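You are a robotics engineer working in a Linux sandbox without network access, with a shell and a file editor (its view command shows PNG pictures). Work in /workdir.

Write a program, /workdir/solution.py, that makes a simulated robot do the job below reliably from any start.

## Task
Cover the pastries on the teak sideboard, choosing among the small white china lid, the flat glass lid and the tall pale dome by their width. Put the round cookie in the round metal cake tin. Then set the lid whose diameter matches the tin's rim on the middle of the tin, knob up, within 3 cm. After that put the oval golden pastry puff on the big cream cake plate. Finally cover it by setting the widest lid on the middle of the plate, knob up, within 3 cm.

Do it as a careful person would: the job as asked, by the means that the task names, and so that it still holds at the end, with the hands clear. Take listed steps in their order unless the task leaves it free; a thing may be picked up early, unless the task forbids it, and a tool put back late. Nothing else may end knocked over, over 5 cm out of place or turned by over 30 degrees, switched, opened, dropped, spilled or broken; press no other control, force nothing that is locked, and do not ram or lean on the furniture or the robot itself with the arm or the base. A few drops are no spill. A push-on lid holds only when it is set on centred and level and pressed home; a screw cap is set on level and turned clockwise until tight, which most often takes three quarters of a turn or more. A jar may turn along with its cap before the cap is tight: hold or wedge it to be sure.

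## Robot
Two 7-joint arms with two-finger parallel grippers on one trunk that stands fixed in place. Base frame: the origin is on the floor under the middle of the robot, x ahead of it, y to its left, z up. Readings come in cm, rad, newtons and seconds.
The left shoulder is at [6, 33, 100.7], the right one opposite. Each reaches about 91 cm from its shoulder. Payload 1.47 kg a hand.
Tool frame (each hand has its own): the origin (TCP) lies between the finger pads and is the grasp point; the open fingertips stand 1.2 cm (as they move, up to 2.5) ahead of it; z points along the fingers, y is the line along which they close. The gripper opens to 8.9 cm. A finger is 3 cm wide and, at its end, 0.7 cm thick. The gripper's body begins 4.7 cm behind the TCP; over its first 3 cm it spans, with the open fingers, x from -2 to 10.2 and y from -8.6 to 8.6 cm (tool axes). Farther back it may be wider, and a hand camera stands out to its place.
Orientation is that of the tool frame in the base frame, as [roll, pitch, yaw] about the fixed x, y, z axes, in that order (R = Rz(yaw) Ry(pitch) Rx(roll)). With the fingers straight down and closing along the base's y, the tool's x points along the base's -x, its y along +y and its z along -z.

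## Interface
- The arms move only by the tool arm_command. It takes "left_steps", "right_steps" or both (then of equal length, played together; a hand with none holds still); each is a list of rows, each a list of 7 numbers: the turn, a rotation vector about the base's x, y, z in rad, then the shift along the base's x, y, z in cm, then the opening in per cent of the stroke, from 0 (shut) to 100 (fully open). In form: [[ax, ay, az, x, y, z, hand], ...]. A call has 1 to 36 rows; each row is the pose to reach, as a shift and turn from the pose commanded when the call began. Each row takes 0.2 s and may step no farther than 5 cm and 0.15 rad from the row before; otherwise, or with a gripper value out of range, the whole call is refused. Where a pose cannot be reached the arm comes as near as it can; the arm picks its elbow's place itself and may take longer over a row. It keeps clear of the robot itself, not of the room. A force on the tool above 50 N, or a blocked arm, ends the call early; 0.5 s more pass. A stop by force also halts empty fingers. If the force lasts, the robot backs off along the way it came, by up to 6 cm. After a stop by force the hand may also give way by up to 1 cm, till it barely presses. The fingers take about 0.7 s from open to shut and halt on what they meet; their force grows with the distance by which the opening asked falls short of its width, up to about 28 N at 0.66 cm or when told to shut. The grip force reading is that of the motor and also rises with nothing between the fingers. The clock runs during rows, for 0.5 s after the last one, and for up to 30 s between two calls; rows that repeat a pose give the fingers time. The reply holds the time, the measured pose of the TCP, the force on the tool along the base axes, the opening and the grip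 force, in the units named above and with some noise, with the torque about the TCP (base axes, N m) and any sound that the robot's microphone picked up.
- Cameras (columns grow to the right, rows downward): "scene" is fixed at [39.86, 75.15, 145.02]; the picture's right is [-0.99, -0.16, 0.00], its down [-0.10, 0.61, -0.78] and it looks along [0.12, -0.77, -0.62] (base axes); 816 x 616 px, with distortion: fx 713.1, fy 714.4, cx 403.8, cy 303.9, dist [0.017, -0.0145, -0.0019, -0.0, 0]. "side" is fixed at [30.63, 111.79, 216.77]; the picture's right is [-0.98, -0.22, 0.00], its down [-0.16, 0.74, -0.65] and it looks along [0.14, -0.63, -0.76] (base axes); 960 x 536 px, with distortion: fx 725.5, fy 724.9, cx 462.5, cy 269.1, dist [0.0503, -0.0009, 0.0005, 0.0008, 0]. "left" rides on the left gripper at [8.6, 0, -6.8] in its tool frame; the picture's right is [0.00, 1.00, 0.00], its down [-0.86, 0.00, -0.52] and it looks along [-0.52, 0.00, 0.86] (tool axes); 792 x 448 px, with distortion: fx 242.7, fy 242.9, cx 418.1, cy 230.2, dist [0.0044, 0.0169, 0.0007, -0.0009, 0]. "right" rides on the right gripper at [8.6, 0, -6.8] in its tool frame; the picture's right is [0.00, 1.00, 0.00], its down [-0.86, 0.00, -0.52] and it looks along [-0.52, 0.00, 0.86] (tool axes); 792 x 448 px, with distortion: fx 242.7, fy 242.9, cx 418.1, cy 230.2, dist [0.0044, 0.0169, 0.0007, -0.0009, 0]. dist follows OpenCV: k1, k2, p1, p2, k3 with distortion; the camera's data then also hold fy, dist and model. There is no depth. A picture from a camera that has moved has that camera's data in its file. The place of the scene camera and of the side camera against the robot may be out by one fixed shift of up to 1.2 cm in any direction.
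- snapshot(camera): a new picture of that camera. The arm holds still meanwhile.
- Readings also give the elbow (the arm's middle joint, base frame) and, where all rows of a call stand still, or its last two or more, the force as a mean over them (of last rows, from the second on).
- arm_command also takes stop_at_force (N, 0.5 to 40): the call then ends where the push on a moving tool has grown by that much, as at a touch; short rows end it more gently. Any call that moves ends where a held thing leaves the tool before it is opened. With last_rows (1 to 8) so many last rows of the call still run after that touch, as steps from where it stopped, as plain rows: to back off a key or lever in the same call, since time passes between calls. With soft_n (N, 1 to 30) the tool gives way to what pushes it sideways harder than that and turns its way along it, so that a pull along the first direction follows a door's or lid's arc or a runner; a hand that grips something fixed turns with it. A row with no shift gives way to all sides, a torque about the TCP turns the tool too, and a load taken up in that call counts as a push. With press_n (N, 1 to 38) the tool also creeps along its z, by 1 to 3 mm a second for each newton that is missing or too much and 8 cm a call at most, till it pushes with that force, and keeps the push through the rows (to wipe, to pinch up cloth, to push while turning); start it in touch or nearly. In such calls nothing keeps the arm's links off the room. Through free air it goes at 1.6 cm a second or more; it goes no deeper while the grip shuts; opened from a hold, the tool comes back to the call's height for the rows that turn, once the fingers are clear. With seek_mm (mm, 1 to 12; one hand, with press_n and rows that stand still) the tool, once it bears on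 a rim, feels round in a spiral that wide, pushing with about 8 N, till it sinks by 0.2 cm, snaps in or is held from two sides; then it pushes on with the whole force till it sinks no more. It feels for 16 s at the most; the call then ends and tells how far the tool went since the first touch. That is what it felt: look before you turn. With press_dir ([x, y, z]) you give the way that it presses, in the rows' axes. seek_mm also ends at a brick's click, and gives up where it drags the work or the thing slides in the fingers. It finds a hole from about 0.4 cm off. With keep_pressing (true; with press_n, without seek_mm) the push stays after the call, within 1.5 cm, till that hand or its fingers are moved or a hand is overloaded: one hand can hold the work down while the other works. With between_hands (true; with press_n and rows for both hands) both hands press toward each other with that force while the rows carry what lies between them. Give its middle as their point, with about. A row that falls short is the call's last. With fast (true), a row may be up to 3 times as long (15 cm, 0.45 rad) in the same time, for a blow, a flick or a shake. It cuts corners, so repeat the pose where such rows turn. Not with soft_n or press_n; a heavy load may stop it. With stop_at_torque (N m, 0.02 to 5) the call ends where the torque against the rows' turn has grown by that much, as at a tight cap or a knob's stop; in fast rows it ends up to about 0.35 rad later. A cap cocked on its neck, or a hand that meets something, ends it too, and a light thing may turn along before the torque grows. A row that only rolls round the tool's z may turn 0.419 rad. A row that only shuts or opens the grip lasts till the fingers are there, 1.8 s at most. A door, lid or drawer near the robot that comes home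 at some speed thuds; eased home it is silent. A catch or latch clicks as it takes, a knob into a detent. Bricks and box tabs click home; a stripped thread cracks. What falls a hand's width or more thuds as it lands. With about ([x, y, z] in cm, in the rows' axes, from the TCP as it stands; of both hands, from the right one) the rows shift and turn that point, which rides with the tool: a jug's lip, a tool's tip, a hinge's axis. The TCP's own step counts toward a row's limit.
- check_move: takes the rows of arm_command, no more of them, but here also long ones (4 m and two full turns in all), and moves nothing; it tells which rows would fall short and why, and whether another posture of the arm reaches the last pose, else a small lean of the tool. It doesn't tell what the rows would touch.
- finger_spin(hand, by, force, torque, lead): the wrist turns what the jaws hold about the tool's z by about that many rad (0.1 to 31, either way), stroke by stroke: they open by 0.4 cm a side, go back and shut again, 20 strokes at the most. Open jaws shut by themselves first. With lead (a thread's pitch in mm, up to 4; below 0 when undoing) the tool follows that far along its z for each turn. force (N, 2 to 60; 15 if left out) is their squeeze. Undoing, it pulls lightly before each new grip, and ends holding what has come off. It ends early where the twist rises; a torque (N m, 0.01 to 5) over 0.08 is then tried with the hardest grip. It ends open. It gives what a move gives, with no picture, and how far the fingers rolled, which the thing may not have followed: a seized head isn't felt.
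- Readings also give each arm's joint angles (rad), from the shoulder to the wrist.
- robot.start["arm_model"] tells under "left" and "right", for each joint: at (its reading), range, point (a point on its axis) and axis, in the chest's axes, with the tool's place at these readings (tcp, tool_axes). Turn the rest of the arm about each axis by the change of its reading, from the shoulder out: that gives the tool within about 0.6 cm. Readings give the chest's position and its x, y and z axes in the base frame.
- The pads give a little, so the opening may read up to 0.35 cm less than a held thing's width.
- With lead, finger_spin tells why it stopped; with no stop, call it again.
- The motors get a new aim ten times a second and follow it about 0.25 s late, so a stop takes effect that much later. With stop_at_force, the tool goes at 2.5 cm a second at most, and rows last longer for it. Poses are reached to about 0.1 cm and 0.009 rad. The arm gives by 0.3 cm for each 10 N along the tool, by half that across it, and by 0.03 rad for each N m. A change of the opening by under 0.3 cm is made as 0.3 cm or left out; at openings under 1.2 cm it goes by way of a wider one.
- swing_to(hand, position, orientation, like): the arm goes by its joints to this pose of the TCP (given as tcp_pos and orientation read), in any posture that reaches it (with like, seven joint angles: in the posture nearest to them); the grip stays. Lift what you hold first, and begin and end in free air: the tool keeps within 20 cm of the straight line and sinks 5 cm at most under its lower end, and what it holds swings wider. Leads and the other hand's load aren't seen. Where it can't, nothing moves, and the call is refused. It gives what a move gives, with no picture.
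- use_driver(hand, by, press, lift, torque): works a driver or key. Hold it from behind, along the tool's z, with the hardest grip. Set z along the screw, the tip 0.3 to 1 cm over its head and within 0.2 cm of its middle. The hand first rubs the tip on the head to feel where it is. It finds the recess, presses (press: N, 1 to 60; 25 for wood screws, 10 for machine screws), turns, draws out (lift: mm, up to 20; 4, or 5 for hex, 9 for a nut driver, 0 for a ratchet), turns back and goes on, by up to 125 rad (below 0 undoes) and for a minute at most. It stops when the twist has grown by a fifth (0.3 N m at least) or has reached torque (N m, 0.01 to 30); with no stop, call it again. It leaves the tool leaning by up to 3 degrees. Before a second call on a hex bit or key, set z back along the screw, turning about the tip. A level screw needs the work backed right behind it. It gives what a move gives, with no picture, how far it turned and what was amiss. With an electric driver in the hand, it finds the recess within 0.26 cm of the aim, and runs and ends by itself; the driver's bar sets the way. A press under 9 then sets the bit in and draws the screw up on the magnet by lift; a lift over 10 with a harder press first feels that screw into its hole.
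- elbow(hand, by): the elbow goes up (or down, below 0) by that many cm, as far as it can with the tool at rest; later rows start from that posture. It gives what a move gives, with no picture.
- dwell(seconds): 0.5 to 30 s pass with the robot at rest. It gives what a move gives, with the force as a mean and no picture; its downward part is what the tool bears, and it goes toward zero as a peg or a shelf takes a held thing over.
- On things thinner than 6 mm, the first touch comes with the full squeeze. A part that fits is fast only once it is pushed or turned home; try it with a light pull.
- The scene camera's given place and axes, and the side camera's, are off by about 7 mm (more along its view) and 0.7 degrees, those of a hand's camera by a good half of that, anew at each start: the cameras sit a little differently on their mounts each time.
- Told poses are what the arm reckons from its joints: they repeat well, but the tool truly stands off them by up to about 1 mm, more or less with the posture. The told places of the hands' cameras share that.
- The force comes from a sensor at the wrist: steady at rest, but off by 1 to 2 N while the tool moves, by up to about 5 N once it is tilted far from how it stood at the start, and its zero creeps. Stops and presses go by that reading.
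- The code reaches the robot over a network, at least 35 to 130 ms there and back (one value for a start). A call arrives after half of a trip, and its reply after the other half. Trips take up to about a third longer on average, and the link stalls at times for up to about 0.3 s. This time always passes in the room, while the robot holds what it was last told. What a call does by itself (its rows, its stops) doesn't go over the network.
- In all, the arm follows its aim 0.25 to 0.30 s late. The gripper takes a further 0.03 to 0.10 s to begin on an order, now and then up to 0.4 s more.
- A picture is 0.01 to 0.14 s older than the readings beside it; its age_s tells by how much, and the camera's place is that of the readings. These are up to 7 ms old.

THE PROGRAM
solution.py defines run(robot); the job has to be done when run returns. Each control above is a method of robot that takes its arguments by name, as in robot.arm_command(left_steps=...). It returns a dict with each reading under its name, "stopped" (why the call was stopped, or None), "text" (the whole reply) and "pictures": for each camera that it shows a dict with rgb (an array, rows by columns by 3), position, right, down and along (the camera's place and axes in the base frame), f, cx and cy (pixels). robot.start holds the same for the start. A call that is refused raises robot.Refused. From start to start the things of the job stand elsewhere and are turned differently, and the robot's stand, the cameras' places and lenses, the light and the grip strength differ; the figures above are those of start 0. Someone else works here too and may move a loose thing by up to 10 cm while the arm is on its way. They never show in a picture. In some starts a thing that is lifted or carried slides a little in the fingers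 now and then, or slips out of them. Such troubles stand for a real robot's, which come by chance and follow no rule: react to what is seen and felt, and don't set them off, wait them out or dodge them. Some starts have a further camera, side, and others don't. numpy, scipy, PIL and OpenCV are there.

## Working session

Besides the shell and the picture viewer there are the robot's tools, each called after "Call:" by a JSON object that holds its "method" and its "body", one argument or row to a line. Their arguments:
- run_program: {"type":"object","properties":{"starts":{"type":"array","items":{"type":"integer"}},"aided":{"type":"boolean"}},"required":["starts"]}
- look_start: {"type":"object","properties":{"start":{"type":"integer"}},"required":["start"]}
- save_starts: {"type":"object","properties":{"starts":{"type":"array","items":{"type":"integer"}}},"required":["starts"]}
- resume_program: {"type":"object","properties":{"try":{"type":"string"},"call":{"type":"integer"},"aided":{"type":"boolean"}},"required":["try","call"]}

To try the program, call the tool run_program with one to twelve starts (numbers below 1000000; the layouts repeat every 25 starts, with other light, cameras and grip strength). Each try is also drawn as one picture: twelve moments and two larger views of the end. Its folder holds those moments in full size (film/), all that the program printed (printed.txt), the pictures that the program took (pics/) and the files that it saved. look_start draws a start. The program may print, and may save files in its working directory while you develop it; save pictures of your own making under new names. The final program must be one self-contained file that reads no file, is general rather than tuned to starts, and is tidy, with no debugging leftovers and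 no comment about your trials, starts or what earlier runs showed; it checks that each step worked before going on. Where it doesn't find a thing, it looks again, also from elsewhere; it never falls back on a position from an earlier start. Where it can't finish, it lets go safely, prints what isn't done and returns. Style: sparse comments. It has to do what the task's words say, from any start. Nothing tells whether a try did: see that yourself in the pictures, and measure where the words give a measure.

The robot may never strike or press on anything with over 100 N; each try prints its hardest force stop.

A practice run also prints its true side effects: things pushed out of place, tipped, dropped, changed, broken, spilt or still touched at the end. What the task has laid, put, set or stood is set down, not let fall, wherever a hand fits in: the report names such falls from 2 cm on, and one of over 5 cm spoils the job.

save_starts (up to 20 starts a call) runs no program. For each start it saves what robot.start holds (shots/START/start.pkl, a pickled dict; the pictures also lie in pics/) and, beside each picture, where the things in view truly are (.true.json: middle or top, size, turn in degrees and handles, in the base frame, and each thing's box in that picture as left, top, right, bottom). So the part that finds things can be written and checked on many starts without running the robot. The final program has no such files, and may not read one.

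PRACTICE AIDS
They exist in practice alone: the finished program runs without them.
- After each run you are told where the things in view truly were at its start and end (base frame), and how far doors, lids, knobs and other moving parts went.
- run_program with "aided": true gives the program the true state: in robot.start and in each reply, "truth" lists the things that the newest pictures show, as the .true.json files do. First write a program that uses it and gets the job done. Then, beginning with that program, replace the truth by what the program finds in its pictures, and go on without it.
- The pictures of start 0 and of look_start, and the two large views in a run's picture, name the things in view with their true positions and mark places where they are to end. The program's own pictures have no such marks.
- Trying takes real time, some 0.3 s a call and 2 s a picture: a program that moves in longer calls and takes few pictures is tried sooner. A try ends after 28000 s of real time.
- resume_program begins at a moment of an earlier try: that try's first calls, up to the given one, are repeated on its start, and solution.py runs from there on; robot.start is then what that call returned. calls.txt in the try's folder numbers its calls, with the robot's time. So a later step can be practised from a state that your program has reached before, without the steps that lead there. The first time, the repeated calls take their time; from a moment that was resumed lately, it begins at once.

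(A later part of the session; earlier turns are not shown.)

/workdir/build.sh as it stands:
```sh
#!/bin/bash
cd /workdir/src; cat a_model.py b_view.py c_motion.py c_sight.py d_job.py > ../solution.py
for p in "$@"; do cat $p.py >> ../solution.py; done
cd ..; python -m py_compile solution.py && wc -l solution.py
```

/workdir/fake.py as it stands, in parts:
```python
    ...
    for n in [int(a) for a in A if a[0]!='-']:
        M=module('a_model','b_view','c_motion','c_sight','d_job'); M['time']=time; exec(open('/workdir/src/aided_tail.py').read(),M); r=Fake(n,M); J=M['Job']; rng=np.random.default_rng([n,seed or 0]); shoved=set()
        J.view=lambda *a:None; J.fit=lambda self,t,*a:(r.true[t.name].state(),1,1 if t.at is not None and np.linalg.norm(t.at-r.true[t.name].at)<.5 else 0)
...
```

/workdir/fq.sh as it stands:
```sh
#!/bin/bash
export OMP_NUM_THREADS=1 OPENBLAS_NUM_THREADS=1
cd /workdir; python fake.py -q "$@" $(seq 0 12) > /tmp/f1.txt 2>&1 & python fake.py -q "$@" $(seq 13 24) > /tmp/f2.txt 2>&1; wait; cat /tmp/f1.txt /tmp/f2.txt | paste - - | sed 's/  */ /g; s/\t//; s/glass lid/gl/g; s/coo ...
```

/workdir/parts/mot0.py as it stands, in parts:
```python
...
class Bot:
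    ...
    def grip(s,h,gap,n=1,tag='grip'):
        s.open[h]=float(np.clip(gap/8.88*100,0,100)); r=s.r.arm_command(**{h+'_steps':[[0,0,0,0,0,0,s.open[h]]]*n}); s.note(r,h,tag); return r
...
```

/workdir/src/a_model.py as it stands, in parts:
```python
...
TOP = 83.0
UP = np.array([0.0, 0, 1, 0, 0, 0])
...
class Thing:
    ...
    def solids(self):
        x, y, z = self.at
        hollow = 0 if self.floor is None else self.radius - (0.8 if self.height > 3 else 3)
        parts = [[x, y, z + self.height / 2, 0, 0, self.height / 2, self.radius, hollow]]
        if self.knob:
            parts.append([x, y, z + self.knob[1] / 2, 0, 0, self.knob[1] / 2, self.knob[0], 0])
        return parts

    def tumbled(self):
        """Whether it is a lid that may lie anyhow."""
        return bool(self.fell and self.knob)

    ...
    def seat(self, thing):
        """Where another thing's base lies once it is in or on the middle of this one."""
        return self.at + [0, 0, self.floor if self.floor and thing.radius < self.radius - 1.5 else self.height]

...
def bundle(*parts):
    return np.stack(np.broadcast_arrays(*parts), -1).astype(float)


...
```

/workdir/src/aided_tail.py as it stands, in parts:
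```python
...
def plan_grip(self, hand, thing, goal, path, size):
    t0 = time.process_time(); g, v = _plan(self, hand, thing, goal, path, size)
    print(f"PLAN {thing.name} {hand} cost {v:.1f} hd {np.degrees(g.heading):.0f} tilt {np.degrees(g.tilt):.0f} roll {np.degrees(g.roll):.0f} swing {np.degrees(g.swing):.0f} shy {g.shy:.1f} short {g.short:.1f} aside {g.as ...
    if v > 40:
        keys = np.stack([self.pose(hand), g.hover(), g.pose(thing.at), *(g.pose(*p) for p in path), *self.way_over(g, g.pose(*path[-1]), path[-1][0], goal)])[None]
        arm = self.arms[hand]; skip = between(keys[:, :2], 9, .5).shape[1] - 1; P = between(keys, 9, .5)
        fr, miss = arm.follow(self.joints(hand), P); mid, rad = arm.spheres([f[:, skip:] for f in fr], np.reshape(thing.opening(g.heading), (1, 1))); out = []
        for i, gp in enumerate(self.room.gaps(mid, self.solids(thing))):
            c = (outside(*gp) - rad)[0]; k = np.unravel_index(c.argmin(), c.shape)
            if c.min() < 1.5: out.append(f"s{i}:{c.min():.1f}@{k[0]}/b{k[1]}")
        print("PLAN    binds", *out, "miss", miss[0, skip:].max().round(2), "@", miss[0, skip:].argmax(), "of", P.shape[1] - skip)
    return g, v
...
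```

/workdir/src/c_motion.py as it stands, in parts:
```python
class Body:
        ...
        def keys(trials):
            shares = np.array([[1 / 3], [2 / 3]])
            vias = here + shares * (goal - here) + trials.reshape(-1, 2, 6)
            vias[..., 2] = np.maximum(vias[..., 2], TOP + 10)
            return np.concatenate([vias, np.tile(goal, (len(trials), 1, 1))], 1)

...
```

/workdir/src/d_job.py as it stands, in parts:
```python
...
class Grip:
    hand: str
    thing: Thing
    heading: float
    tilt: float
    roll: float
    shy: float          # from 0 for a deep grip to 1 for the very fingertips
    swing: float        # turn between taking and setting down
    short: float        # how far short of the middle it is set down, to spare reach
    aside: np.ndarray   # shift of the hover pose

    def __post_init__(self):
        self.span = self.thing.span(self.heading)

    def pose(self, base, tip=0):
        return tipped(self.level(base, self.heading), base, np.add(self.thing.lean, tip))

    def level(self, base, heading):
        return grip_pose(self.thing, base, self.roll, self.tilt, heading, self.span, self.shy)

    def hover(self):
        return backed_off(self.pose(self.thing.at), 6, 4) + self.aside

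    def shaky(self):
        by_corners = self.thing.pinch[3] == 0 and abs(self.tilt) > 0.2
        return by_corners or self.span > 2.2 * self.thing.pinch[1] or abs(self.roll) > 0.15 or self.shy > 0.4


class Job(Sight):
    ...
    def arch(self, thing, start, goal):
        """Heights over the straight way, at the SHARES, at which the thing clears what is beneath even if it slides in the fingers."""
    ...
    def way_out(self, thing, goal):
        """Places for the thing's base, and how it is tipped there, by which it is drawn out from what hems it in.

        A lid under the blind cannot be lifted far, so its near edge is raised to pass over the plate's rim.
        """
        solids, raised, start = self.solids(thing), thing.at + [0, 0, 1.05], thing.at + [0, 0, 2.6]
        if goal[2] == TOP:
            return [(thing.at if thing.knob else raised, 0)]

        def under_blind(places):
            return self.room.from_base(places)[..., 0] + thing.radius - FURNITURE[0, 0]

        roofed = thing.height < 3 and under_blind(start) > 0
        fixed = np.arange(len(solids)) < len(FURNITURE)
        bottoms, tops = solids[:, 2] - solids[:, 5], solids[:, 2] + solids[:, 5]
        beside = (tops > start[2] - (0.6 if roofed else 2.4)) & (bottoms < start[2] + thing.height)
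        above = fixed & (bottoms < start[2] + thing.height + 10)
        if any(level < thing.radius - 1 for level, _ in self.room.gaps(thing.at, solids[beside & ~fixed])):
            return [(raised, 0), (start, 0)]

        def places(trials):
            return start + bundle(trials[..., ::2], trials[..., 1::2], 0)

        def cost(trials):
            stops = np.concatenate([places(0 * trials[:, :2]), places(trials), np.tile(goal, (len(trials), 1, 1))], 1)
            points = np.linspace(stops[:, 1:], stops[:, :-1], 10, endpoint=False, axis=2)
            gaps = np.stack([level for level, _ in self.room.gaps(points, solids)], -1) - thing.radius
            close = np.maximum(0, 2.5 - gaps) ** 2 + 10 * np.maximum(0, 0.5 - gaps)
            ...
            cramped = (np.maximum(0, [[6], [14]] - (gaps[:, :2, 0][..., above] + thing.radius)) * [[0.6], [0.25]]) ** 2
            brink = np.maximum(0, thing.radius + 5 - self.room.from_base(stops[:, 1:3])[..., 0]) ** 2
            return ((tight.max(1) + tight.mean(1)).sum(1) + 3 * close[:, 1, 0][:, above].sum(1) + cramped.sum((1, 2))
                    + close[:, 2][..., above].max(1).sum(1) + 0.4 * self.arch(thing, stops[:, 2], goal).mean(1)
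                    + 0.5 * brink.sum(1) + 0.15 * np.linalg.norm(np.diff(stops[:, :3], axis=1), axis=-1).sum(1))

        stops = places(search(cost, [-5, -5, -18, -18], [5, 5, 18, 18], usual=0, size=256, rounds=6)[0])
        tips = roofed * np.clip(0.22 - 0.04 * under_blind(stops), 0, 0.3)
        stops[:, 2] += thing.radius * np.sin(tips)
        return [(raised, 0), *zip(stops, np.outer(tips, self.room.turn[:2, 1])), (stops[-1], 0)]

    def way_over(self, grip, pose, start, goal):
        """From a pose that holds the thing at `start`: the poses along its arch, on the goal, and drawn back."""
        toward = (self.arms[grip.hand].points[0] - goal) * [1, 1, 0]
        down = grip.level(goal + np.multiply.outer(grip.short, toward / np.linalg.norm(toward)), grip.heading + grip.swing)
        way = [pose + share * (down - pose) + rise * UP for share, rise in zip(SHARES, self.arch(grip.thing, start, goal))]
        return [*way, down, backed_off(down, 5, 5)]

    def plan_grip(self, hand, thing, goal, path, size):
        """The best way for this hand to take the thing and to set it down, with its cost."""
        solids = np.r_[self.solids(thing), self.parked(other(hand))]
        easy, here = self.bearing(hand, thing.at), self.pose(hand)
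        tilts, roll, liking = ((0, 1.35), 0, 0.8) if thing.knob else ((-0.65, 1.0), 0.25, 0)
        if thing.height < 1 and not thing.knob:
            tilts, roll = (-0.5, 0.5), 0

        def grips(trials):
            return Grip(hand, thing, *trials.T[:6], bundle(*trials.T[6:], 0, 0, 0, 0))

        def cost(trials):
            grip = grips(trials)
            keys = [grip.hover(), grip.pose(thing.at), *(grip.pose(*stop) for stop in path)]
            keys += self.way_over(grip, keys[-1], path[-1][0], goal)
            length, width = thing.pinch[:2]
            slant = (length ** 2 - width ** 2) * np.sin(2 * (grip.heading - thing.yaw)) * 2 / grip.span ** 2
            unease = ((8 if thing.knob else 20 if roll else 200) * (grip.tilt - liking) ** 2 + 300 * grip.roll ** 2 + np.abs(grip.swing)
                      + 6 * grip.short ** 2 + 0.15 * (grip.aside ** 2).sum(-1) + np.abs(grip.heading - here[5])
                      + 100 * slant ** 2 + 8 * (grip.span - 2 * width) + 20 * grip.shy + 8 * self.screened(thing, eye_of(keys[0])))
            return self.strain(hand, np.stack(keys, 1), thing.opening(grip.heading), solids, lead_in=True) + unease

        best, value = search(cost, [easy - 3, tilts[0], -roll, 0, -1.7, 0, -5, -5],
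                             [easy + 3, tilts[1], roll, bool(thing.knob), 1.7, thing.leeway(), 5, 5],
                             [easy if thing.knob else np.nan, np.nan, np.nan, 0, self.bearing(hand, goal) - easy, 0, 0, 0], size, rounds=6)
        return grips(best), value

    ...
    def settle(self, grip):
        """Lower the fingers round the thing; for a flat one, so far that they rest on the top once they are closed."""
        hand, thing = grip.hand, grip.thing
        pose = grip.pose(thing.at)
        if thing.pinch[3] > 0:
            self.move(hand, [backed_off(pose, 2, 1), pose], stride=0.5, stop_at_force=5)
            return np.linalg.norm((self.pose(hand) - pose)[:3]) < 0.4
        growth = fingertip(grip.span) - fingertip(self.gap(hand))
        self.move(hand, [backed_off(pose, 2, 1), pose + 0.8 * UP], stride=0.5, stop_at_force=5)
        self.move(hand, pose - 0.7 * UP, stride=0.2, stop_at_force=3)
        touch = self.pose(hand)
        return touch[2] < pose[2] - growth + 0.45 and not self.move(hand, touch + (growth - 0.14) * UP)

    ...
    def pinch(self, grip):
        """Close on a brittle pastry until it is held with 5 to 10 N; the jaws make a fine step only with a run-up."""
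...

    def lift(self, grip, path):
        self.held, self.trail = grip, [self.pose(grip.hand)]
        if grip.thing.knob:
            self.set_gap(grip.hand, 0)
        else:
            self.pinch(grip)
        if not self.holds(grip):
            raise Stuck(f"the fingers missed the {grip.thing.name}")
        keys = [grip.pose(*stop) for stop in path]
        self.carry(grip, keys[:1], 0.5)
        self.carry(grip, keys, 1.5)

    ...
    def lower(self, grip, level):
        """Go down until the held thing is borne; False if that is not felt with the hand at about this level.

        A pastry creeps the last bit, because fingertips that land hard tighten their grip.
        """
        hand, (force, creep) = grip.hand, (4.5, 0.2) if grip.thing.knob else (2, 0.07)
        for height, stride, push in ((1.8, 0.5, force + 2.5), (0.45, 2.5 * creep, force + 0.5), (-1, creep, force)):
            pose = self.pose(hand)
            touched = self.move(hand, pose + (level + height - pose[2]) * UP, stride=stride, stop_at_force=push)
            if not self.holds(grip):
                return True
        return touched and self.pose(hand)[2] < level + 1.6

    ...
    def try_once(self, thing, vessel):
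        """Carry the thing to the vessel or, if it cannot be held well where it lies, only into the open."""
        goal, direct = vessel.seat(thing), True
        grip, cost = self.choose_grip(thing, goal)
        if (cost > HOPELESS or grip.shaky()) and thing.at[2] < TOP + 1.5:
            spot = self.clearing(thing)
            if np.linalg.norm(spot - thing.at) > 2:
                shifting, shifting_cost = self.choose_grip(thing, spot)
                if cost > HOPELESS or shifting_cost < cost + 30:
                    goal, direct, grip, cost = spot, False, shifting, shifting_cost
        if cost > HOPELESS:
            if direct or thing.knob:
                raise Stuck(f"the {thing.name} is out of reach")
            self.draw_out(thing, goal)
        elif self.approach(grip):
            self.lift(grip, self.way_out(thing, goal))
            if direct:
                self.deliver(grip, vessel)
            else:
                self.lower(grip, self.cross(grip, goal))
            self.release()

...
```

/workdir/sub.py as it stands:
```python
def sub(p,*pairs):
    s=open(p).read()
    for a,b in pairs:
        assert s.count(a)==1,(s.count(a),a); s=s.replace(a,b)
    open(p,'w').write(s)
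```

```bash
cd /workdir; python - <<'EOF'
from sub import sub
sub('src/a_model.py',
('''    def tumbled(self):''','''    def flat(self):
        """Whether it can be held only by fingertips that rest on the top."""
        return self.pinch[3] == 0

    def tumbled(self):'''))
sub('src/d_job.py',
('''    aside: np.ndarray   # shift of the hover pose
''','''    aside: np.ndarray   # shift of the hover pose
    path: list          # shifts and tips by which the thing is drawn out
'''),
('''    def shaky(self):
        by_corners = self.thing.pinch[3] == 0 and abs(self.tilt) > 0.2
''','''    def drawn_out(self):
        return [self.pose(self.thing.at + shift, tip) for shift, tip in self.path]

    def shaky(self):
        by_corners = self.thing.flat() and abs(self.tilt) > 0.2
'''),
('''"""Places for the thing's base, and how it is tipped there, by which''','''"""Shifts of the thing's base, and how it is tipped there, by which'''),
('''        solids, raised, start = self.solids(thing), thing.at + [0, 0, 1.05], thing.at + [0, 0, 2.6]
        if goal[2] == TOP:
            return [(thing.at if thing.knob else raised, 0)]
''','''        solids, raised, start = self.solids(thing), 1.05 * UP[:3], thing.at + 2.6 * UP[:3]
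        if goal[2] == TOP:
            return [(0 * raised if thing.knob else raised, 0)]
'''),
('''            return [(raised, 0), (start, 0)]
''','''            return [(raised, 0), (start - thing.at, 0)]
'''),
('''        stops[:, 2] += thing.radius * np.sin(tips)
        return [(raised, 0), *zip(stops, np.outer(tips, self.room.turn[:2, 1])), (stops[-1], 0)]
''','''        shifts = stops - thing.at + np.outer(thing.radius * np.sin(tips), UP[:3])
        return [(raised, 0), *zip(shifts, np.outer(tips, self.room.turn[:2, 1])), (shifts[-1], 0)]
'''),
('''        if thing.height < 1 and not thing.knob:
''','''        if thing.flat():
'''),
('''bundle(*trials.T[6:], 0, 0, 0, 0))''','''bundle(*trials.T[6:], 0, 0, 0, 0), path)'''),
('''*(grip.pose(*stop) for stop in path)]
            keys += self.way_over(grip, keys[-1], path[-1][0], goal)''','''*grip.drawn_out()]
            keys += self.way_over(grip, keys[-1], thing.at + path[-1][0], goal)'''),
('''        if thing.pinch[3] > 0:
''','''        if not thing.flat():
'''),
('''    def lift(self, grip, path):''','''    def lift(self, grip):'''),
('''        keys = [grip.pose(*stop) for stop in path]
''','''        keys = grip.drawn_out()
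'''),
('''        """Go down until the held thing is borne; False if that is not felt with the hand at about this level.

        A pastry creeps the last bit, because fingertips that land hard tighten their grip.
        """
        hand, (force, creep) = grip.hand, (4.5, 0.2) if grip.thing.knob else (2, 0.07)
        for height, stride, push in ((1.8, 0.5, force + 2.5), (0.45, 2.5 * creep, force + 0.5), (-1, creep, force)):
''','''        """Go down until the held thing is borne; False if that is not felt with the hand at about this level.

        With a flat thing the hand stops just short, since fingertips that land tighten their grip.
        """
        hand, flat, (force, creep) = grip.hand, grip.thing.flat(), (4.5, 0.2) if grip.thing.knob else (2, 0.07)
        for height, stride, push in ((1.8, 0.5, force + 2.5), (0.45, 2.5 * creep, force + 0.5), (0.25 if flat else -1, creep, force)):
'''),
('''        return touched and self.pose(hand)[2] < level + 1.6''','''        return (touched or flat) and self.pose(hand)[2] < level + 1.6'''),
('''        goal, direct = vessel.seat(thing), True
''','''        goal, direct, solids = vessel.seat(thing), True, self.solids(thing)
'''),
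('''            self.lift(grip, self.way_out(thing, goal))
''','''            if np.abs(self.solids(thing) - solids).max() > 1:
                grip.path = self.way_out(thing, goal)
            self.lift(grip)
'''))
sub('src/aided_tail.py',
("p[0][:2] - thing.at[:2] for p in path[1:3]","p[0][:2] for p in path[1:3]"),
("self.arch(thing, path[-1][0], goal)","self.arch(thing, thing.at + path[-1][0], goal)"),
("*(g.pose(*p) for p in path), *self.way_over(g, g.pose(*path[-1]), path[-1][0], goal)","*g.drawn_out(), *self.way_over(g, g.drawn_out()[-1], thing.at + path[-1][0], goal)"))
EOF
grep -n "lift\|way_out" fake.py; ./build.sh; ./fq.sh | cut -c1-250
```

```text
1181 solution.py
== 0 t=109 cpu=4 furn 1.2 0 b0 gl t41 thing 1.2 tin arm 14.0 brink 4.8 puff roof 0.5 over 1.9 gl plate side 1.7 dome tin ck l10 | gl l13 | puff l13 | dome l2 |
== 1 t=118 cpu=5 furn 0.8 2 b5 - t0 thing 0.8 tin arm 4.7 brink 4.3 puff roof 0.5 over 1.9 gl plate side 1.7 dome tin ck l25 | gl l15 | puff l12 | dome l2 |
== 2 t=133 cpu=11 furn 0.3 0 b20 gl t47 held thing 0.8 tin arm 13.5 brink 6.9 puff roof 0.5 over 1.9 gl plate side 1.7 dome tin ck l17 | gl l76 | puff l37! | CLEAR puff 7 | puff l37! | puff l9 | dome l1 |
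== 3 t=109 cpu=4 furn 1.2 0 b20 gl t42 thing 1.2 tin arm 12.7 brink 4.2 puff roof 0.5 over 1.9 gl plate side 1.7 dome tin ck l10 | gl l13 | puff l23 | dome l2 |
== 4 t=111 cpu=4 furn -0.4 2 b8 - t0 thing 1.2 tin arm 12.1 brink 10.0 puff roof 0.5 over 1.9 gl plate side 1.8 dome tin ck l16 | gl l13 | puff l19 | dome l1 |
== 5 t=128 cpu=8 furn 1.3 0 b20 gl t41 thing 1.2 tin arm 11.8 brink 7.0 puff roof 0.5 over 1.9 gl plate side 1.8 dome tin ck l12 | gl l12 | puff l45! | CLEAR puff 7 | puff l46! | puff l10 | dome l1 |
== 6 t=112 cpu=4 furn 1.2 0 b0 gl t46 thing 0.8 tin arm 13.4 brink 5.1 puff roof 0.5 over 1.9 gl plate side 1.7 dome tin ck l18 | gl l14 | puff l12 | dome l0 |
== 7 t=134 cpu=6 furn 1.1 3 b5 - t0 thing 1.2 tin arm 8.2 brink 4.7 ck roof 0.5 over 1.9 gl plate side 1.7 dome tin ck l11 | gl l13 | puff l30! | CLEAR puff 6 | puff l32! | puff l9 | dome l1 |
== 8 t=131 cpu=7 furn 1.2 0 b20 gl t42 thing 1.2 tin arm 12.9 brink 4.7 puff roof 0.5 over 1.9 gl plate side 1.7 dome tin ck l10 | gl l13 | puff l40! | CLEAR puff 8 | puff l38! | puff l7 | dome l2 |
== 9 t=109 cpu=4 furn 0.0 3 b5 - t0 thing 0.6 dome arm 8.0 brink 3.5 ck roof 0.5 over 1.9 gl plate side 1.7 dome tin ck l19 | gl l12 | puff l22 | dome l0 |
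== 10 t=130 cpu=18 furn 0.1 2 b31 puff t72 held thing 0.9 gl arm 24.1 brink 5.5 ck roof 0.5 over 2.0 gl plate side 1.7 dome tin ck r66! | CLEAR ck 1 | gl r29 | puff r86! | CLEAR puff 7 | puff r102! | puff r59! | CLEAR puff 1 | dome r1 |
== 11 t=138 cpu=7 furn 0.7 0 b0 gl t48 thing 0.4 tin arm 17.4 brink 7.0 puff roof 0.5 over 1.9 gl plate side 1.7 dome tin ck l34 | gl l22 | puff l37! | CLEAR puff 6 | puff l39! | puff l14 | dome l1 |
== 12 t=117 cpu=6 furn 1.1 0 b20 gl t50 thing 0.4 tin arm 11.4 brink 3.8 puff roof 0.5 over 1.9 gl plate side 1.8 dome tin ck l43! | CLEAR ck 2 | gl l15 | puff l9 | dome l1 |
== 13 t=109 cpu=4 furn 1.0 0 b20 gl t45 held thing 1.2 tin arm 11.3 brink 6.1 puff roof 0.5 over 1.9 gl plate side 1.9 dome tin ck l19 | gl l13 | puff l14 | dome l0 |
== 14 t=112 cpu=4 furn -0.1 2 b5 - t0 thing 1.2 tin arm 12.9 brink 4.1 ck roof 0.5 over 1.9 gl plate side 1.8 dome tin ck l11 | gl l13 | puff l15 | dome l3 |
== 15 t=107 cpu=5 furn 1.3 0 b0 gl t42 held thing 0.9 dome arm 7.6 brink 5.0 puff roof 0.5 over 1.9 gl plate side 1.7 dome tin ck l36 | gl l13 | puff l19 | dome l2 |
== 16 t=113 cpu=5 furn 1.3 0 b0 gl t48 held thing 0.4 tin arm 11.9 brink 5.5 puff roof 0.5 over 1.9 gl plate side 1.8 dome tin ck l28 | gl l14 | puff l16 | dome l2 |
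== 17 t=131 cpu=6 furn 1.2 0 b0 gl t42 thing 1.2 tin arm 10.3 brink 4.2 puff roof 0.5 over 1.9 gl plate side 1.8 dome tin ck l10 | gl l13 | puff l34! | CLEAR puff 7 | puff l33! | puff l10 | dome l2 |
== 18 t=128 cpu=7 furn 1.2 0 b0 gl t42 thing 1.2 tin arm 10.9 brink 6.9 puff roof 0.5 over 1.9 gl plate side 1.7 dome tin ck l10 | gl l13 | puff l26! | CLEAR puff 7 | puff l28! | puff l5 | dome l3 |
== 19 t=137 cpu=7 furn 0.1 0 b0 gl t64 thing 0.7 tin arm 22.0 brink 6.0 ck roof 0.5 over 2.0 gl plate side 1.7 dome tin ck l37! | CLEAR ck 4 | ck l35! | ck l26! | CLEAR ck 0 | gl l37 | puff l21 | dome r7 |
== 20 t=113 cpu=4 furn 1.1 0 b20 gl t46 thing 0.3 tin arm 8.5 brink 6.4 puff roof 0.5 over 1.9 gl plate side 1.7 dome tin ck l29 | gl l14 | puff l12 | dome l2 |
== 21 t=112 cpu=6 furn 0.3 1 b15 puff t68 thing 0.7 dome arm 5.2 brink 9.7 puff roof 0.5 over 1.9 gl plate side 1.7 dome tin ck l27 | gl l14 | puff l32 | dome l0 |
== 22 t=130 cpu=9 furn 1.3 0 b0 gl t46 held thing 0.1 dome arm 9.3 brink 4.6 ck roof 0.5 over 1.9 gl plate side 1.7 dome tin ck l11 | gl l13 | puff l41! | CLEAR puff 9 | puff l44! | puff l5 | dome l3 |
== 23 t=132 cpu=9 furn -0.6 2 b9 - t0 thing 0.6 dome arm 12.2 brink 3.9 ck roof 0.5 over 1.9 gl plate side 1.8 dome tin ck l11 | gl l13 | puff l55! | CLEAR puff 8 | puff l56! | puff l7 | dome l3 |
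== 24 t=109 cpu=5 furn 1.3 0 b0 gl t43 held thing 0.8 tin arm 11.2 brink 8.1 puff roof 0.5 over 1.9 gl plate side 1.7 dome tin ck l27 | gl l13 | puff l10 | dome l0 |
```

```bash
cd /workdir; ls; ls src bak; wc -l solution.py src/*.py; cat build.sh
```

```text
__pycache__
around.sh
ba.pkl
ba1.py
ba2.py
bak
build.sh
carve.py
chk.py
chk2.py
chk3.py
ckg.py
cls.py
data.py
dbg.py
ev1.pkl
ev1.py
ev2.py
ev3.py
fake.py
fin.py
fin2.py
fp.py
fp2.py
fq.sh
kn.py
lib_dev.py
lm.py
lm2.py
m.png
m2.png
mkdrop.py
mont.py
moved.py
ortho.py
ortho2.py
ov.py
parts
pics
r1.txt
r2.txt
replay.py
rp.py
runs
shots
slides.py
slips.py
solution.py
src
start0
sub.py
tin1.py
tin2.py
tr.sh
v
wb.py
bak:
solution_023.py
src_018
src_023
src_027

src:
a_model.py
aided.py
aided_tail.py
b_view.py
c_motion.py
c_sight.py
d_job.py
dev.py
exp1.py
exp2.py
exp3.py
exp4.py
exp5.py
exp6.py
inject.py
noside.py
  1181 solution.py
   312 src/a_model.py
    71 src/aided.py
    21 src/aided_tail.py
   112 src/b_view.py
   152 src/c_motion.py
   205 src/c_sight.py
   400 src/d_job.py
    65 src/dev.py
    11 src/exp1.py
    42 src/exp2.py
    28 src/exp3.py
    11 src/exp4.py
    18 src/exp5.py
    25 src/exp6.py
    24 src/inject.py
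     1 src/noside.py
  2679 total
#!/bin/bash
cd /workdir/src; cat a_model.py b_view.py c_motion.py c_sight.py d_job.py > ../solution.py
for p in "$@"; do cat $p.py >> ../solution.py; done
cd ..; python -m py_compile solution.py && wc -l solution.py
```

```bash
cd /workdir; sed -n 1,420p solution.py
```

```text
"""Cookie into the tin, the matching lid on the tin, puff onto the plate, the widest lid over it.

Lengths are in cm, in the base frame. A pose is [x, y, z, roll, tilt, heading]: heading is where the
camera's side of the hand faces, tilt swings the fingers from straight down toward that heading.
"""
from dataclasses import dataclass

import cv2
import numpy as np
from scipy.ndimage import maximum_filter1d
from scipy.spatial.transform import Rotation

HANDS = ("left", "right")
STROKE = 8.88
JAW_STEP = 0.35     # the smallest that the jaws make well
TOP = 83.0
UP = np.array([0.0, 0, 1, 0, 0, 0])
CAMERA = np.array([8.6, 0, -6.8])     # in the tool's axes
HOPELESS = 150.0
SEEN = 0.35
SHARES = np.r_[0:9, 8] / 8     # of a carry's way; at its end the hand sinks straight down
MIDDLE = np.array([19, 35, TOP])
HOMES = {"left": np.array([27.0, 35, 113]), "right": np.array([27.0, -35, 113])}

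# What the arms keep out of, as spans of depth behind the sideboard's front edge, of distance left of
# the oven's side, and of height.
FURNITURE = np.array([
    [36.9, 55, -60, 150, 87.3, 230],   # blind
    [1, 41, -55, 0, 83, 120],          # oven
    [-2, 3, -55, 6.7, 109, 119],       # its handle and the towel that hangs over it
    [-5, 2.5, -55, 2.7, 103, 119],
    [0.5, 33.5, -55, 2.2, 111, 120.5],
    [12, 33, 77, 90, 83, 95],          # drinking glasses
    [26, 33, 69.5, 77, 83, 95],
    [0, 45, 88, 150, 83, 145],         # covered appliance
])

# Edges to be matched in pictures: both ends, and the way out of the surface that ends there. Those of the
# room are given as above; those of a finger in the tool's axes, from the middle of its pad's tip.
LANDMARKS = {
    "wood": [[1.5, 2, 83, 1.5, 40, 83, -1, 0, 0], [1.5, 45, 83, 1.5, 84, 83, -1, 0, 0],     # front edge
             [3.7, -60, 0, 3.3, 120, 0, -3, 0, 0], [4, -0.5, 83, 20, -0.5, 83, 0, -1, 0]],  # foot, foot of the oven
    "black": [[37.5, 0, 97, 37.3, 0, 110, 1, 0, 0]],                                        # back of the oven
    "pink": [[6, 0.3, 112.7, 31, 0.3, 112.3, 0, 0, -1]],                                    # towel
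    "blue": [[12.4, 90.2, 83.2, 4.1, 95.1, 83.2, -0.6, -0.8, 0], [13.5, 90, 85, 15.2, 90, 103, 1, 0, 0]],  # cover
}
FINGER = [[-1.28, -0.04, -3.14, -1.28, -0.04, -0.54, 0, -1, 0], [-0.88, 0.04, -0.04, 1.22, 0.04, -0.04, 0, -1, 0],
          [1.42, 0.15, -0.02, 1.42, 0.55, -0.02, 0, 0, 1], [1.62, 0.7, -0.54, 1.62, 0.7, -1.74, 0, 1, 0]]


class Stuck(Exception):
    """A step cannot go on as it was planned."""


@dataclass(eq=False)
class Thing:
    name: str
    colour: str
    rings: tuple            # level circles that outline it: (shift along its length, radius, height)
    radius: float
    height: float           # without the knob
    knob: tuple = None      # radius, top
    floor: float = None     # of a vessel
    pinch: tuple = None     # half length and half width of the part to hold, its height, lowest fingertip
    oval: bool = False
    at: np.ndarray = None   # middle of its base
    yaw: float = 0.0
    lean: tuple = (0, 0)    # rotation vector about the middle of its base
    width: float = None     # as measured
    lost: bool = True       # its place is not to be trusted
    fell: bool = False      # it last left the fingers by slipping

    def solids(self):
        x, y, z = self.at
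        hollow = 0 if self.floor is None else self.radius - (0.8 if self.height > 3 else 3)
        parts = [[x, y, z + self.height / 2, 0, 0, self.height / 2, self.radius, hollow]]
        if self.knob:
            parts.append([x, y, z + self.knob[1] / 2, 0, 0, self.knob[1] / 2, self.knob[0], 0])
        return parts

    def flat(self):
        """Whether it can be held only by fingertips that rest on the top."""
        return self.pinch[3] == 0

    def tumbled(self):
        """Whether it is a lid that may lie anyhow."""
        return bool(self.fell and self.knob)

    def state(self):
        return np.array([*self.at, self.yaw, *self.lean, 1])

    def settle(self, state):
        self.at, self.yaw, self.lean, self.lost = state[:3], state[3], tuple(state[4:6]), False

    def seat(self, thing):
        """Where another thing's base lies once it is in or on the middle of this one."""
        return self.at + [0, 0, self.floor if self.floor and thing.radius < self.radius - 1.5 else self.height]

    def leeway(self):
        """How far off a vessel's middle it may be set on purpose."""
        return 1.2 if self.knob else 2.5

    def span(self, heading):
        """Width between fingers that close across this heading."""
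        skew = heading - self.yaw
        return 2 * np.hypot(self.pinch[0] * np.sin(skew), self.pinch[1] * np.cos(skew))

    def opening(self, heading):
        return np.minimum(self.span(heading) + (2.4 if self.knob else 1.6), STROKE)


def known_things():
    puff = ((0, 2.08, 1.38), (1.2, 1.95, 1.38), (-1.2, 1.95, 1.38), (2.2, 1.48, 1.38), (-2.2, 1.48, 1.38),
            (1, 1.58, 2.1), (-1, 1.58, 2.1), (1, 1.58, 0.4), (-1, 1.58, 0.4))
    dome = ((0, 10.4, 0), (0, 10.22, 4), (0, 9.92, 8), (0, 8.45, 10.5))
    return (
        Thing("cookie", "golden", ((0, 2.45, 0.22), (0, 2.03, 0.9)), 2.5, 0.9, pinch=(2.45, 2.45, 0.13, 0)),
        Thing("puff", "golden", puff, 3.4, 2.5, pinch=(3.4, 1.9, 1.25, 0.2), oval=True),
        Thing("tin", "grey", ((0, 9.03, 5.9),), 9.0, 6, floor=0.3),
        Thing("plate", "pale", ((0, 13.9, 1.4),), 13.0, 1.8, floor=1.1),
        Thing("china lid", "pale", ((0, 4.15, 0.25),), 4.05, 1.5, knob=(0.9, 3), pinch=(0.9, 0.9, 2.5, 1.5)),
        Thing("glass lid", "grey", ((0, 9.3, 0.35),), 8.9, 0.6, knob=(1.75, 4.4), pinch=(1.75, 1.75, 3.85, 2.55)),
        Thing("dome", "pale", dome, 10.3, 10.6, knob=(1.2, 13.1), pinch=(1.2, 1.2, 12.4, 10.95)),
    )


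def wrap(angle):
    return (angle + np.pi) % (2 * np.pi) - np.pi


def bundle(*parts):
    return np.stack(np.broadcast_arrays(*parts), -1).astype(float)


def tool_axes(pose):
    (cr, ct, ch), (sr, st, sh) = (np.moveaxis(f(pose[..., 3:]), -1, 0) for f in (np.cos, np.sin))
    x, y, z = bundle(ct * ch, ct * sh, st), bundle(sh, -ch, 0), bundle(st * ch, st * sh, -ct)
    cr, sr = cr[..., None], sr[..., None]
    return np.stack([x, cr * y + sr * z, cr * z - sr * y], -1)


def eye_of(pose):
    return pose[..., :3] + tool_axes(pose) @ CAMERA


def fingertip(gap):
    """How far the fingertips stand ahead of the TCP."""
    return np.sqrt(5.5 ** 2 - (gap / 2 - 0.89) ** 2) - 3


def grip_pose(thing, base, roll, tilt, heading, span, shy):
    """Pose that holds a thing, `span` wide, with its base at `base`: in the middle of the slanted pads or, if shy, at their tips."""
    pose = bundle(0, 0, 0, roll, tilt, heading)
    x, y, z = np.moveaxis(tool_axes(pose), -1, 0)
    level, lowest = thing.pinch[2:]
    depth, slope = level - lowest, np.tan(np.abs(tilt) + 1e-6)
    half = np.minimum(depth / slope + depth * slope, 3 / np.cos(tilt)) / 2
    from_corner = half - depth * slope + shy * (half - 0.45)
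    ahead = np.sign(tilt) * (1.5 * np.cos(tilt) - from_corner)
    rise = 1.5 * np.abs(x[..., 2]) + (span / 2 + 0.7) * np.abs(y[..., 2]) - depth
    tips, across = bundle(ahead * np.cos(heading), ahead * np.sin(heading), rise), bundle(np.sin(heading), -np.cos(heading), 0)
    tips -= across * ((tips * y).sum(-1) / (across * y).sum(-1))[..., None]
    pose[..., :3] = base + [0, 0, level] + tips - z * fingertip(np.asarray(span))[..., None]
    return pose


def tipping(lean):
    lean = np.asarray(lean, float)
    return Rotation.from_rotvec(bundle(lean[..., 0], lean[..., 1], 0)).as_matrix()


def tipped(pose, about, lean):
    turn = tipping(lean)
    x, y, _ = np.moveaxis(turn @ tool_axes(pose), -1, 0)
    tilt, heading = np.arcsin(x[..., 2]), pose[..., 5] + wrap(np.arctan2(x[..., 1], x[..., 0]) - pose[..., 5])
    roll = np.arcsin(np.clip(-y[..., 2] / np.cos(tilt), -1, 1))
    return np.concatenate([about + (pose[..., :3] - about) @ turn.T, bundle(roll, tilt, heading)], -1)


def backed_off(pose, back, up):
    return pose + up * UP - back * np.concatenate([tool_axes(pose)[..., 2], 0 * pose[..., :3]], -1)


def between(keys, stride, turn):
    """Evenly spaced poses from each key pose [..., key, pose] to the next, without the first."""
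    legs = []
    for a, b in zip(np.moveaxis(keys, -2, 0), np.moveaxis(keys, -2, 0)[1:]):
        shift, swing = np.linalg.norm((b - a)[..., :3], axis=-1), np.linalg.norm((b - a)[..., 3:], axis=-1)
        count = max(1, int(np.ceil(max(shift.max() / stride, swing.max() / turn))))
        legs += [a + (b - a) * step / count for step in range(1, count + 1)]
    return np.stack(legs, -2)


def search(cost, low, high, usual=np.nan, size=128, rounds=4):
    """Minimise a batched cost over a box, sampling first near the usual values and then round the best trials."""
    rng = np.random.default_rng(0)
    low, high = np.array(low, float), np.array(high, float)
    trials = rng.uniform(low, high, (2 * size, len(low)))
    trials += np.nan_to_num(usual - trials) * np.linspace(1, 0, 2 * size)[:, None] ** 0.5
    for shrink in 7 * 1.7 ** np.arange(rounds):
        costs = cost(trials)
        best = trials[np.argsort(costs)[:size // 8]]
        noise = rng.normal(size=(size, len(low))) * (high - low) / shrink * (rng.random((size, len(low))) < 0.6)
        parents = (len(best) * rng.random(size) ** 2).astype(int)
        trials = np.r_[best[:4], np.clip(best[parents] + noise, low, high)]
    return best[0], costs.min()


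class Room:
    """The sideboard's frame. Solids are [x, y, z, half depth, half length, half height, radius, hollow]."""

    def __init__(self, x, y, heading):
        self.corner, self.heading = np.array([x, y, 0.0]), heading
        self.turn = Rotation.from_euler("z", heading).as_matrix()
        middle, half = (FURNITURE[:, 1::2] + FURNITURE[:, ::2]) / 2, (FURNITURE[:, 1::2] - FURNITURE[:, ::2]) / 2
        self.furniture = np.c_[self.to_base(middle), half, np.zeros((len(half), 2))]

    def to_base(self, points):
        return np.asarray(points, float) @ self.turn.T + self.corner

    def from_base(self, points):
        return (points - self.corner) @ self.turn

    def gaps(self, points, solids):
        """Level and upright distances of the points from each solid in turn."""
        u, v, w = np.moveaxis(self.from_base(points), -1, 0).astype(np.float32, order="C")
        for x, y, z, depth, length, height, radius, hollow in np.c_[self.from_base(solids[:, :3]), solids[:, 3:]].tolist():
            if radius:
                away = np.sqrt((u - x) ** 2 + (v - y) ** 2)
                level = np.maximum(away - radius, hollow - away) if hollow else away - radius
            else:
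                level = outside(np.abs(u - x) - depth, np.abs(v - y) - length)
            yield level, np.abs(w - z) - height


def outside(a, b):
    return np.sqrt(np.maximum(a, 0) ** 2 + np.maximum(b, 0) ** 2) + np.minimum(np.maximum(a, b), 0)


class Arm:
    """Kinematics of one arm, for batches of joint angles, and its bulk as spheres."""

    def __init__(self, start, hand):
        model, chest = start["arm_model"][hand], np.array(start["chest axes"]).T
        self.side = 1 if hand == "left" else -1
        self.rest, self.limits = np.array(model["at"]), np.array(model["range"]) + [0.08, -0.08]
        self.limits[3] = 0.38, 2.6     # the elbow, from stretched to as far folded as it is driven
        self.points = np.array(model["point"]) @ chest.T + start["chest position"]
        self.axes = np.array(model["axis"]) @ chest.T
        self.axes /= np.linalg.norm(self.axes, axis=1, keepdims=True)
        self.tcp = chest @ model["tcp"] + start["chest position"]
        self.tool = Rotation.from_matrix(chest @ np.array(model["tool_axes"]).T).as_matrix()
        self.reach = sum(np.linalg.norm(np.diff(self.points[[0, 3, 5]], axis=0), axis=1))
        self.skews = np.array([np.cross(np.eye(3), axis) for axis in self.axes])

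    def forward(self, joints):
        """TCP, tool axes, and a point and the axis of each joint."""
        angle = (joints - self.rest)[..., None, None]
        turns = np.eye(3) + np.sin(angle) * self.skews + (1 - np.cos(angle)) * (self.skews @ self.skews)
        for j in range(1, 7):
            turns[:, j] = turns[:, j - 1] @ turns[:, j]
        links = np.einsum("njab,jb->nja", turns, np.diff(np.r_[self.points, [self.tcp]], axis=0))
        ends = self.points[0] + np.cumsum(links, 1)
        return ends[:, 6], turns[:, 6] @ self.tool, ends - links, np.einsum("njab,jb->nja", turns, self.axes)

    def follow(self, joints, poses):
        """Track paths [path, step, pose] by least joint motion, as the arm does; gives frames and misses."""
        joints = np.tile(joints, (len(poses), 1))
        frame, frames, misses = self.forward(joints), [], []
        for place, aim in zip(poses[..., :3].swapaxes(0, 1), tool_axes(poses).swapaxes(0, 1)):
            for tries in range(5):
                twist = aim @ frame[1].swapaxes(1, 2)
                error = np.c_[place - frame[0], 12.5 * (twist - twist.swapaxes(1, 2))[:, [2, 0, 1], [1, 2, 0]]]
                miss = np.linalg.norm(error, axis=1)
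                busy = (miss > 0.05) & (miss < (np.inf if tries < 2 else 3))
                if tries == 4 or not busy.any():
                    break
                tcp, _, points, axes = (part[busy] for part in frame)
                jacobian = np.concatenate([np.cross(axes, tcp[:, None] - points), 25 * axes], 2)
                normal = jacobian.swapaxes(1, 2) @ jacobian + (0.5 + 3 * miss[busy, None, None]) * np.eye(6)
                change = (jacobian @ np.linalg.solve(normal, error[busy, :, None]))[..., 0]
                change /= np.maximum(1, np.abs(change).max(1, keepdims=True) / 0.4)
                joints[busy] = np.clip(joints[busy] + change, *self.limits.T)
                for part, new in zip(frame, self.forward(joints[busy])):
                    part[busy] = new
            frames.append([part.copy() for part in frame])
            misses.append(miss)
        return [np.stack(part, 1) for part in zip(*frames)], np.stack(misses, 1)

    def spheres(self, frame, gap):
        """Middles [..., sphere, xyz] and radii of spheres that cover the fingers, hand and links."""
        tcp, tool, points, axes = frame
        half, tip = np.asarray(gap, float) / 2, fingertip(gap)
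        hand = [(x, side * y, z, r) for side in (-1, 1) for x, y, z, r in (
            (0.85, half + 0.3, tip - 0.65, 0.65), (-0.85, half + 0.3, tip - 0.65, 0.65),
            (0.6, half + 0.5, tip - 2.3, 0.9), (-0.6, half + 0.5, tip - 2.3, 0.9), (0, half + 0.9, tip - 4, 1.4),
            (0, half + 2.5, tip - 6.1, 1.7), (0, half / 2 + 3, tip / 2 - 7.5, 1.6), (0, 3, -7.8, 2.6),
            (0, 2, -10.5, 3.7), (-4.6, 1.2, -10.5, 1.9))]
        hand += [(8.9, 0, -7.5, 2), (6, 0, -9.3, 1.2), (-3.6, 0, -13, 2.8)]
        hand += [(0, 0, -back, 4.3) for back in (14, 18, 22, 26)]
        local = np.stack([bundle(x, y, z + 0 * half) for x, y, z, _ in hand], -2)
        elbow, fore, wrist = points[..., 3, :], points[..., 4, :], points[..., 5, :]
        along = axes[..., 4, :] * np.sign(((elbow - fore) * axes[..., 4, :]).sum(-1, keepdims=True))
        bulge = 7 * self.side * axes[..., 5, :]
        links = [(wrist + share * bulge, 4.7) for share in (-0.4, 0.3, 1)]
        links += [(fore + back * along + share * bulge, 4.7) for back, share in
                  ((5, 0.95), (10, 0.6), (14, 0.25), (18, 0), (23, 0), (28, 0))]
        links += [(elbow + shift * axes[..., 3, :], 6) for shift in (-6, 0, 6)]
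        links += [(points[..., 0, :] * (1 - share) + points[..., 2, :] * share, 6) for share in (0, 0.35, 0.7)]
        middles = np.concatenate([tcp[..., None, :] + local @ tool.swapaxes(-1, -2),
                                  np.stack([middle for middle, _ in links], -2)], -2)
        return middles, np.array([part[-1] for part in hand + links])


def ramp(value, low, high):
    return np.clip((value - low) / (high - low), 0, 1)


def white_balance(picture):
    """Gains that take a camera's colour cast off the room's plain surfaces, leaving the warm light."""
    pixels = np.array(picture["rgb"][::4, ::4], float).reshape(-1, 3)
    level = pixels.max(1)
    plain = pixels[(level > 70) & (level < 235) & (pixels.min(1) > 0.62 * level)]
    return np.float32([1.02, 1, 0.93] / np.median(plain / plain[:, 1:2], axis=0) if len(plain) > 500 else [1, 1, 1])


def surfaces(colour):
    """How much each pixel looks like each kind of surface, from 0 to 1."""
    red, green, blue = cv2.split(colour)
    level = np.maximum(np.maximum(red, green), blue) + 8
    reddish, yellowish = (red - green) / level, (green - blue) / level
    plain = ramp(np.abs(reddish + yellowish), 0.46, 0.32) * ramp(np.abs(reddish), 0.22, 0.12)
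    return {"golden": ramp(yellowish - reddish, -0.08, 0) * ramp(reddish + yellowish, 0.38, 0.48) * ramp(green, 12, 26),
            "wood": ramp(reddish, 0.14, 0.26) * ramp(yellowish - reddish, 0.1, 0) * ramp(yellowish, 0, 0.1),
            "pink": ramp(reddish, 0.35, 0.55) * ramp(yellowish, -0.05, -0.15) * ramp(red, 40, 70),
            "blue": ramp(reddish + yellowish, -0.25, -0.4) * ramp(reddish, -0.05, -0.15) * ramp(blue, 30, 50),
            "black": ramp(level, 90, 50),
            "pale": plain * ramp(green, 70, 130),
            "grey": plain * ramp(green, 18, 36) * (1 - 0.7 * ramp(green, 140, 190))}


def across(edges, spread, count):
    """Points [probe, offset, xyz] on both sides of straight edges."""
    start, end, way_out = np.reshape(edges, (-1, 3, 1, 1, 3)).swapaxes(0, 1)
    offsets = spread * np.array([[-1], [-2.5], [1], [2.5]])
    return (start + np.linspace(0, 1, count)[:, None, None] * (end - start) + offsets * way_out).reshape(-1, 4, 3)


def outline(rings, states, eye, offsets, count):
    """Points [state, probe, offset, xyz] across the silhouette of a thing. A state is place, yaw, lean and scale."""
    turn = tipping(states[:, 4:6]) @ Rotation.from_euler("z", states[:, 3:4]).as_matrix()
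    x, y, z = np.einsum("nab,na->bn", turn, eye - states[:, :3])[..., None, None]
    angles = np.arange(count)[:, None] * 2 * np.pi / count
    cos, sin, rings = np.cos(angles), np.sin(angles), np.array(rings, float)
    slope = ((rings[:, 0] - x) * cos - y * sin + rings[:, 1]) / np.maximum(z - rings[:, 2], 0.5)
    shift, radius, height = np.moveaxis(rings[slope.argmax(-1)], -1, 0)[..., None]
    radius = radius * states[:, 6, None, None] + offsets
    local = bundle(shift + radius * cos, radius * sin, height).reshape(len(states), -1, 3)
    return (states[:, None, :3] + local @ turn.swapaxes(1, 2)).reshape(*radius.shape, 3)


class View:
    """One picture, freed of its distortion. What cannot be seen in it is NaN, and counts neither for nor against a match."""

    def __init__(self, picture, gains):
        lens = np.array([[picture["f"], 0, picture["cx"]], [0, picture.get("fy", picture["f"]), picture["cy"]], [0, 0, 1]])
        rgb, dist = np.array(picture["rgb"], np.float32) * gains, np.array(picture.get("dist", np.zeros(5)), float)
        straight = cv2.initUndistortRectifyMap(lens, dist, None, lens, rgb.shape[1::-1], cv2.CV_32FC1)
        colour = cv2.remap(cv2.GaussianBlur(rgb, (0, 0), 0.7), *straight, cv2.INTER_LINEAR, borderValue=(np.nan,) * 3)
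        self.eye, self.focal = np.array(picture["position"], float), picture["f"]
        self.matrix = lens @ [picture[axis] for axis in ("right", "down", "along")]
        self.kinds, self.shades = surfaces(colour), colour[..., ::2] + 10

    def blank(self, middles, radii):
        height, width = self.shades.shape[:2]
        rows, columns = np.mgrid[2:height:4, 2:width:4]
        rays = (bundle(columns, rows, 1) @ np.linalg.inv(self.matrix).T).astype(np.float32)
        rays /= np.linalg.norm(rays, axis=-1, keepdims=True)
        middles = (middles - self.eye).astype(np.float32)
        tangents = (middles ** 2).sum(1) - radii ** 2
        blocked = (rays @ middles[tangents > 4].T > np.sqrt(tangents[tangents > 4])).any(-1)
        self.shades[cv2.resize(blocked.astype(np.uint8), (width, height), interpolation=cv2.INTER_NEAREST) > 0] = np.nan

    def pixels(self, points):
        image = (points - self.eye) @ self.matrix.T
        return np.clip(image[..., :2] / np.maximum(image[..., 2:], 0.1), -9999, 9999).astype(np.float32)

    def layer(self, kind, rivals=()):
        """What is needed to match one kind of surface, without the things that could be mistaken for it."""
        layer = np.dstack([self.shades, self.kinds[kind], self.kinds["wood"] * (1 - self.kinds[kind])])
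        for thing in rivals:
            rim = self.pixels(outline(thing.rings, thing.state()[None], self.eye, np.array([0.4]), 24)[0, :, 0])
            cv2.fillConvexPoly(layer, cv2.convexHull(rim.astype(np.int32)), (np.nan,) * 4)
        return layer

    def probe(self, layer, points):
        """For points [trial, probe, offset] across edges: the contrast, the kind and wood inside, and the kind outside."""
        pixels = self.pixels(points.reshape(len(points), -1, 3))
        values = cv2.remap(layer, pixels, None, cv2.INTER_LINEAR, borderValue=(np.nan,) * 4)
        inner, outer = np.moveaxis(values.reshape(*points.shape[:2], 2, -1, 4), (2, 4), (0, 1))
        level = np.maximum(inner[:2], outer[:2])
        step = np.abs(inner[:2] - outer[:2]) / np.maximum(level[..., :1], level[..., -1:])
        return step.max(0), inner[2], inner[3], outer[2]

    def match(self, layer, points):
        """From 1 where the kind of surface ends at these edges, to below 0 where bare wood shows instead."""
        contrast, own, wood, _ = self.probe(layer, points)
        return np.nan_to_num(ramp(contrast, 0.1, 0.6) * own - 0.7 * wood).mean((1, 2))

    def likeness(self, layer, thing, states, slack=0):
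        """How well the thing is seen in each state; with a slack of some cm the match is rough and quick."""
        pixel = np.linalg.norm(states[:, :3].mean(0) - self.eye) / self.focal

        def points(rings, count):
            spread = np.array([slack]) if slack else max(1.5 * pixel, 0.085 + 0.015 * rings[0][1]) * np.array([1, 2.5])
            return outline(rings, states, self.eye, np.r_[-spread, spread], count // 3 if slack else count)

        rim = self.match(layer, points(thing.rings, 48))
        if not thing.knob:
            return rim
```

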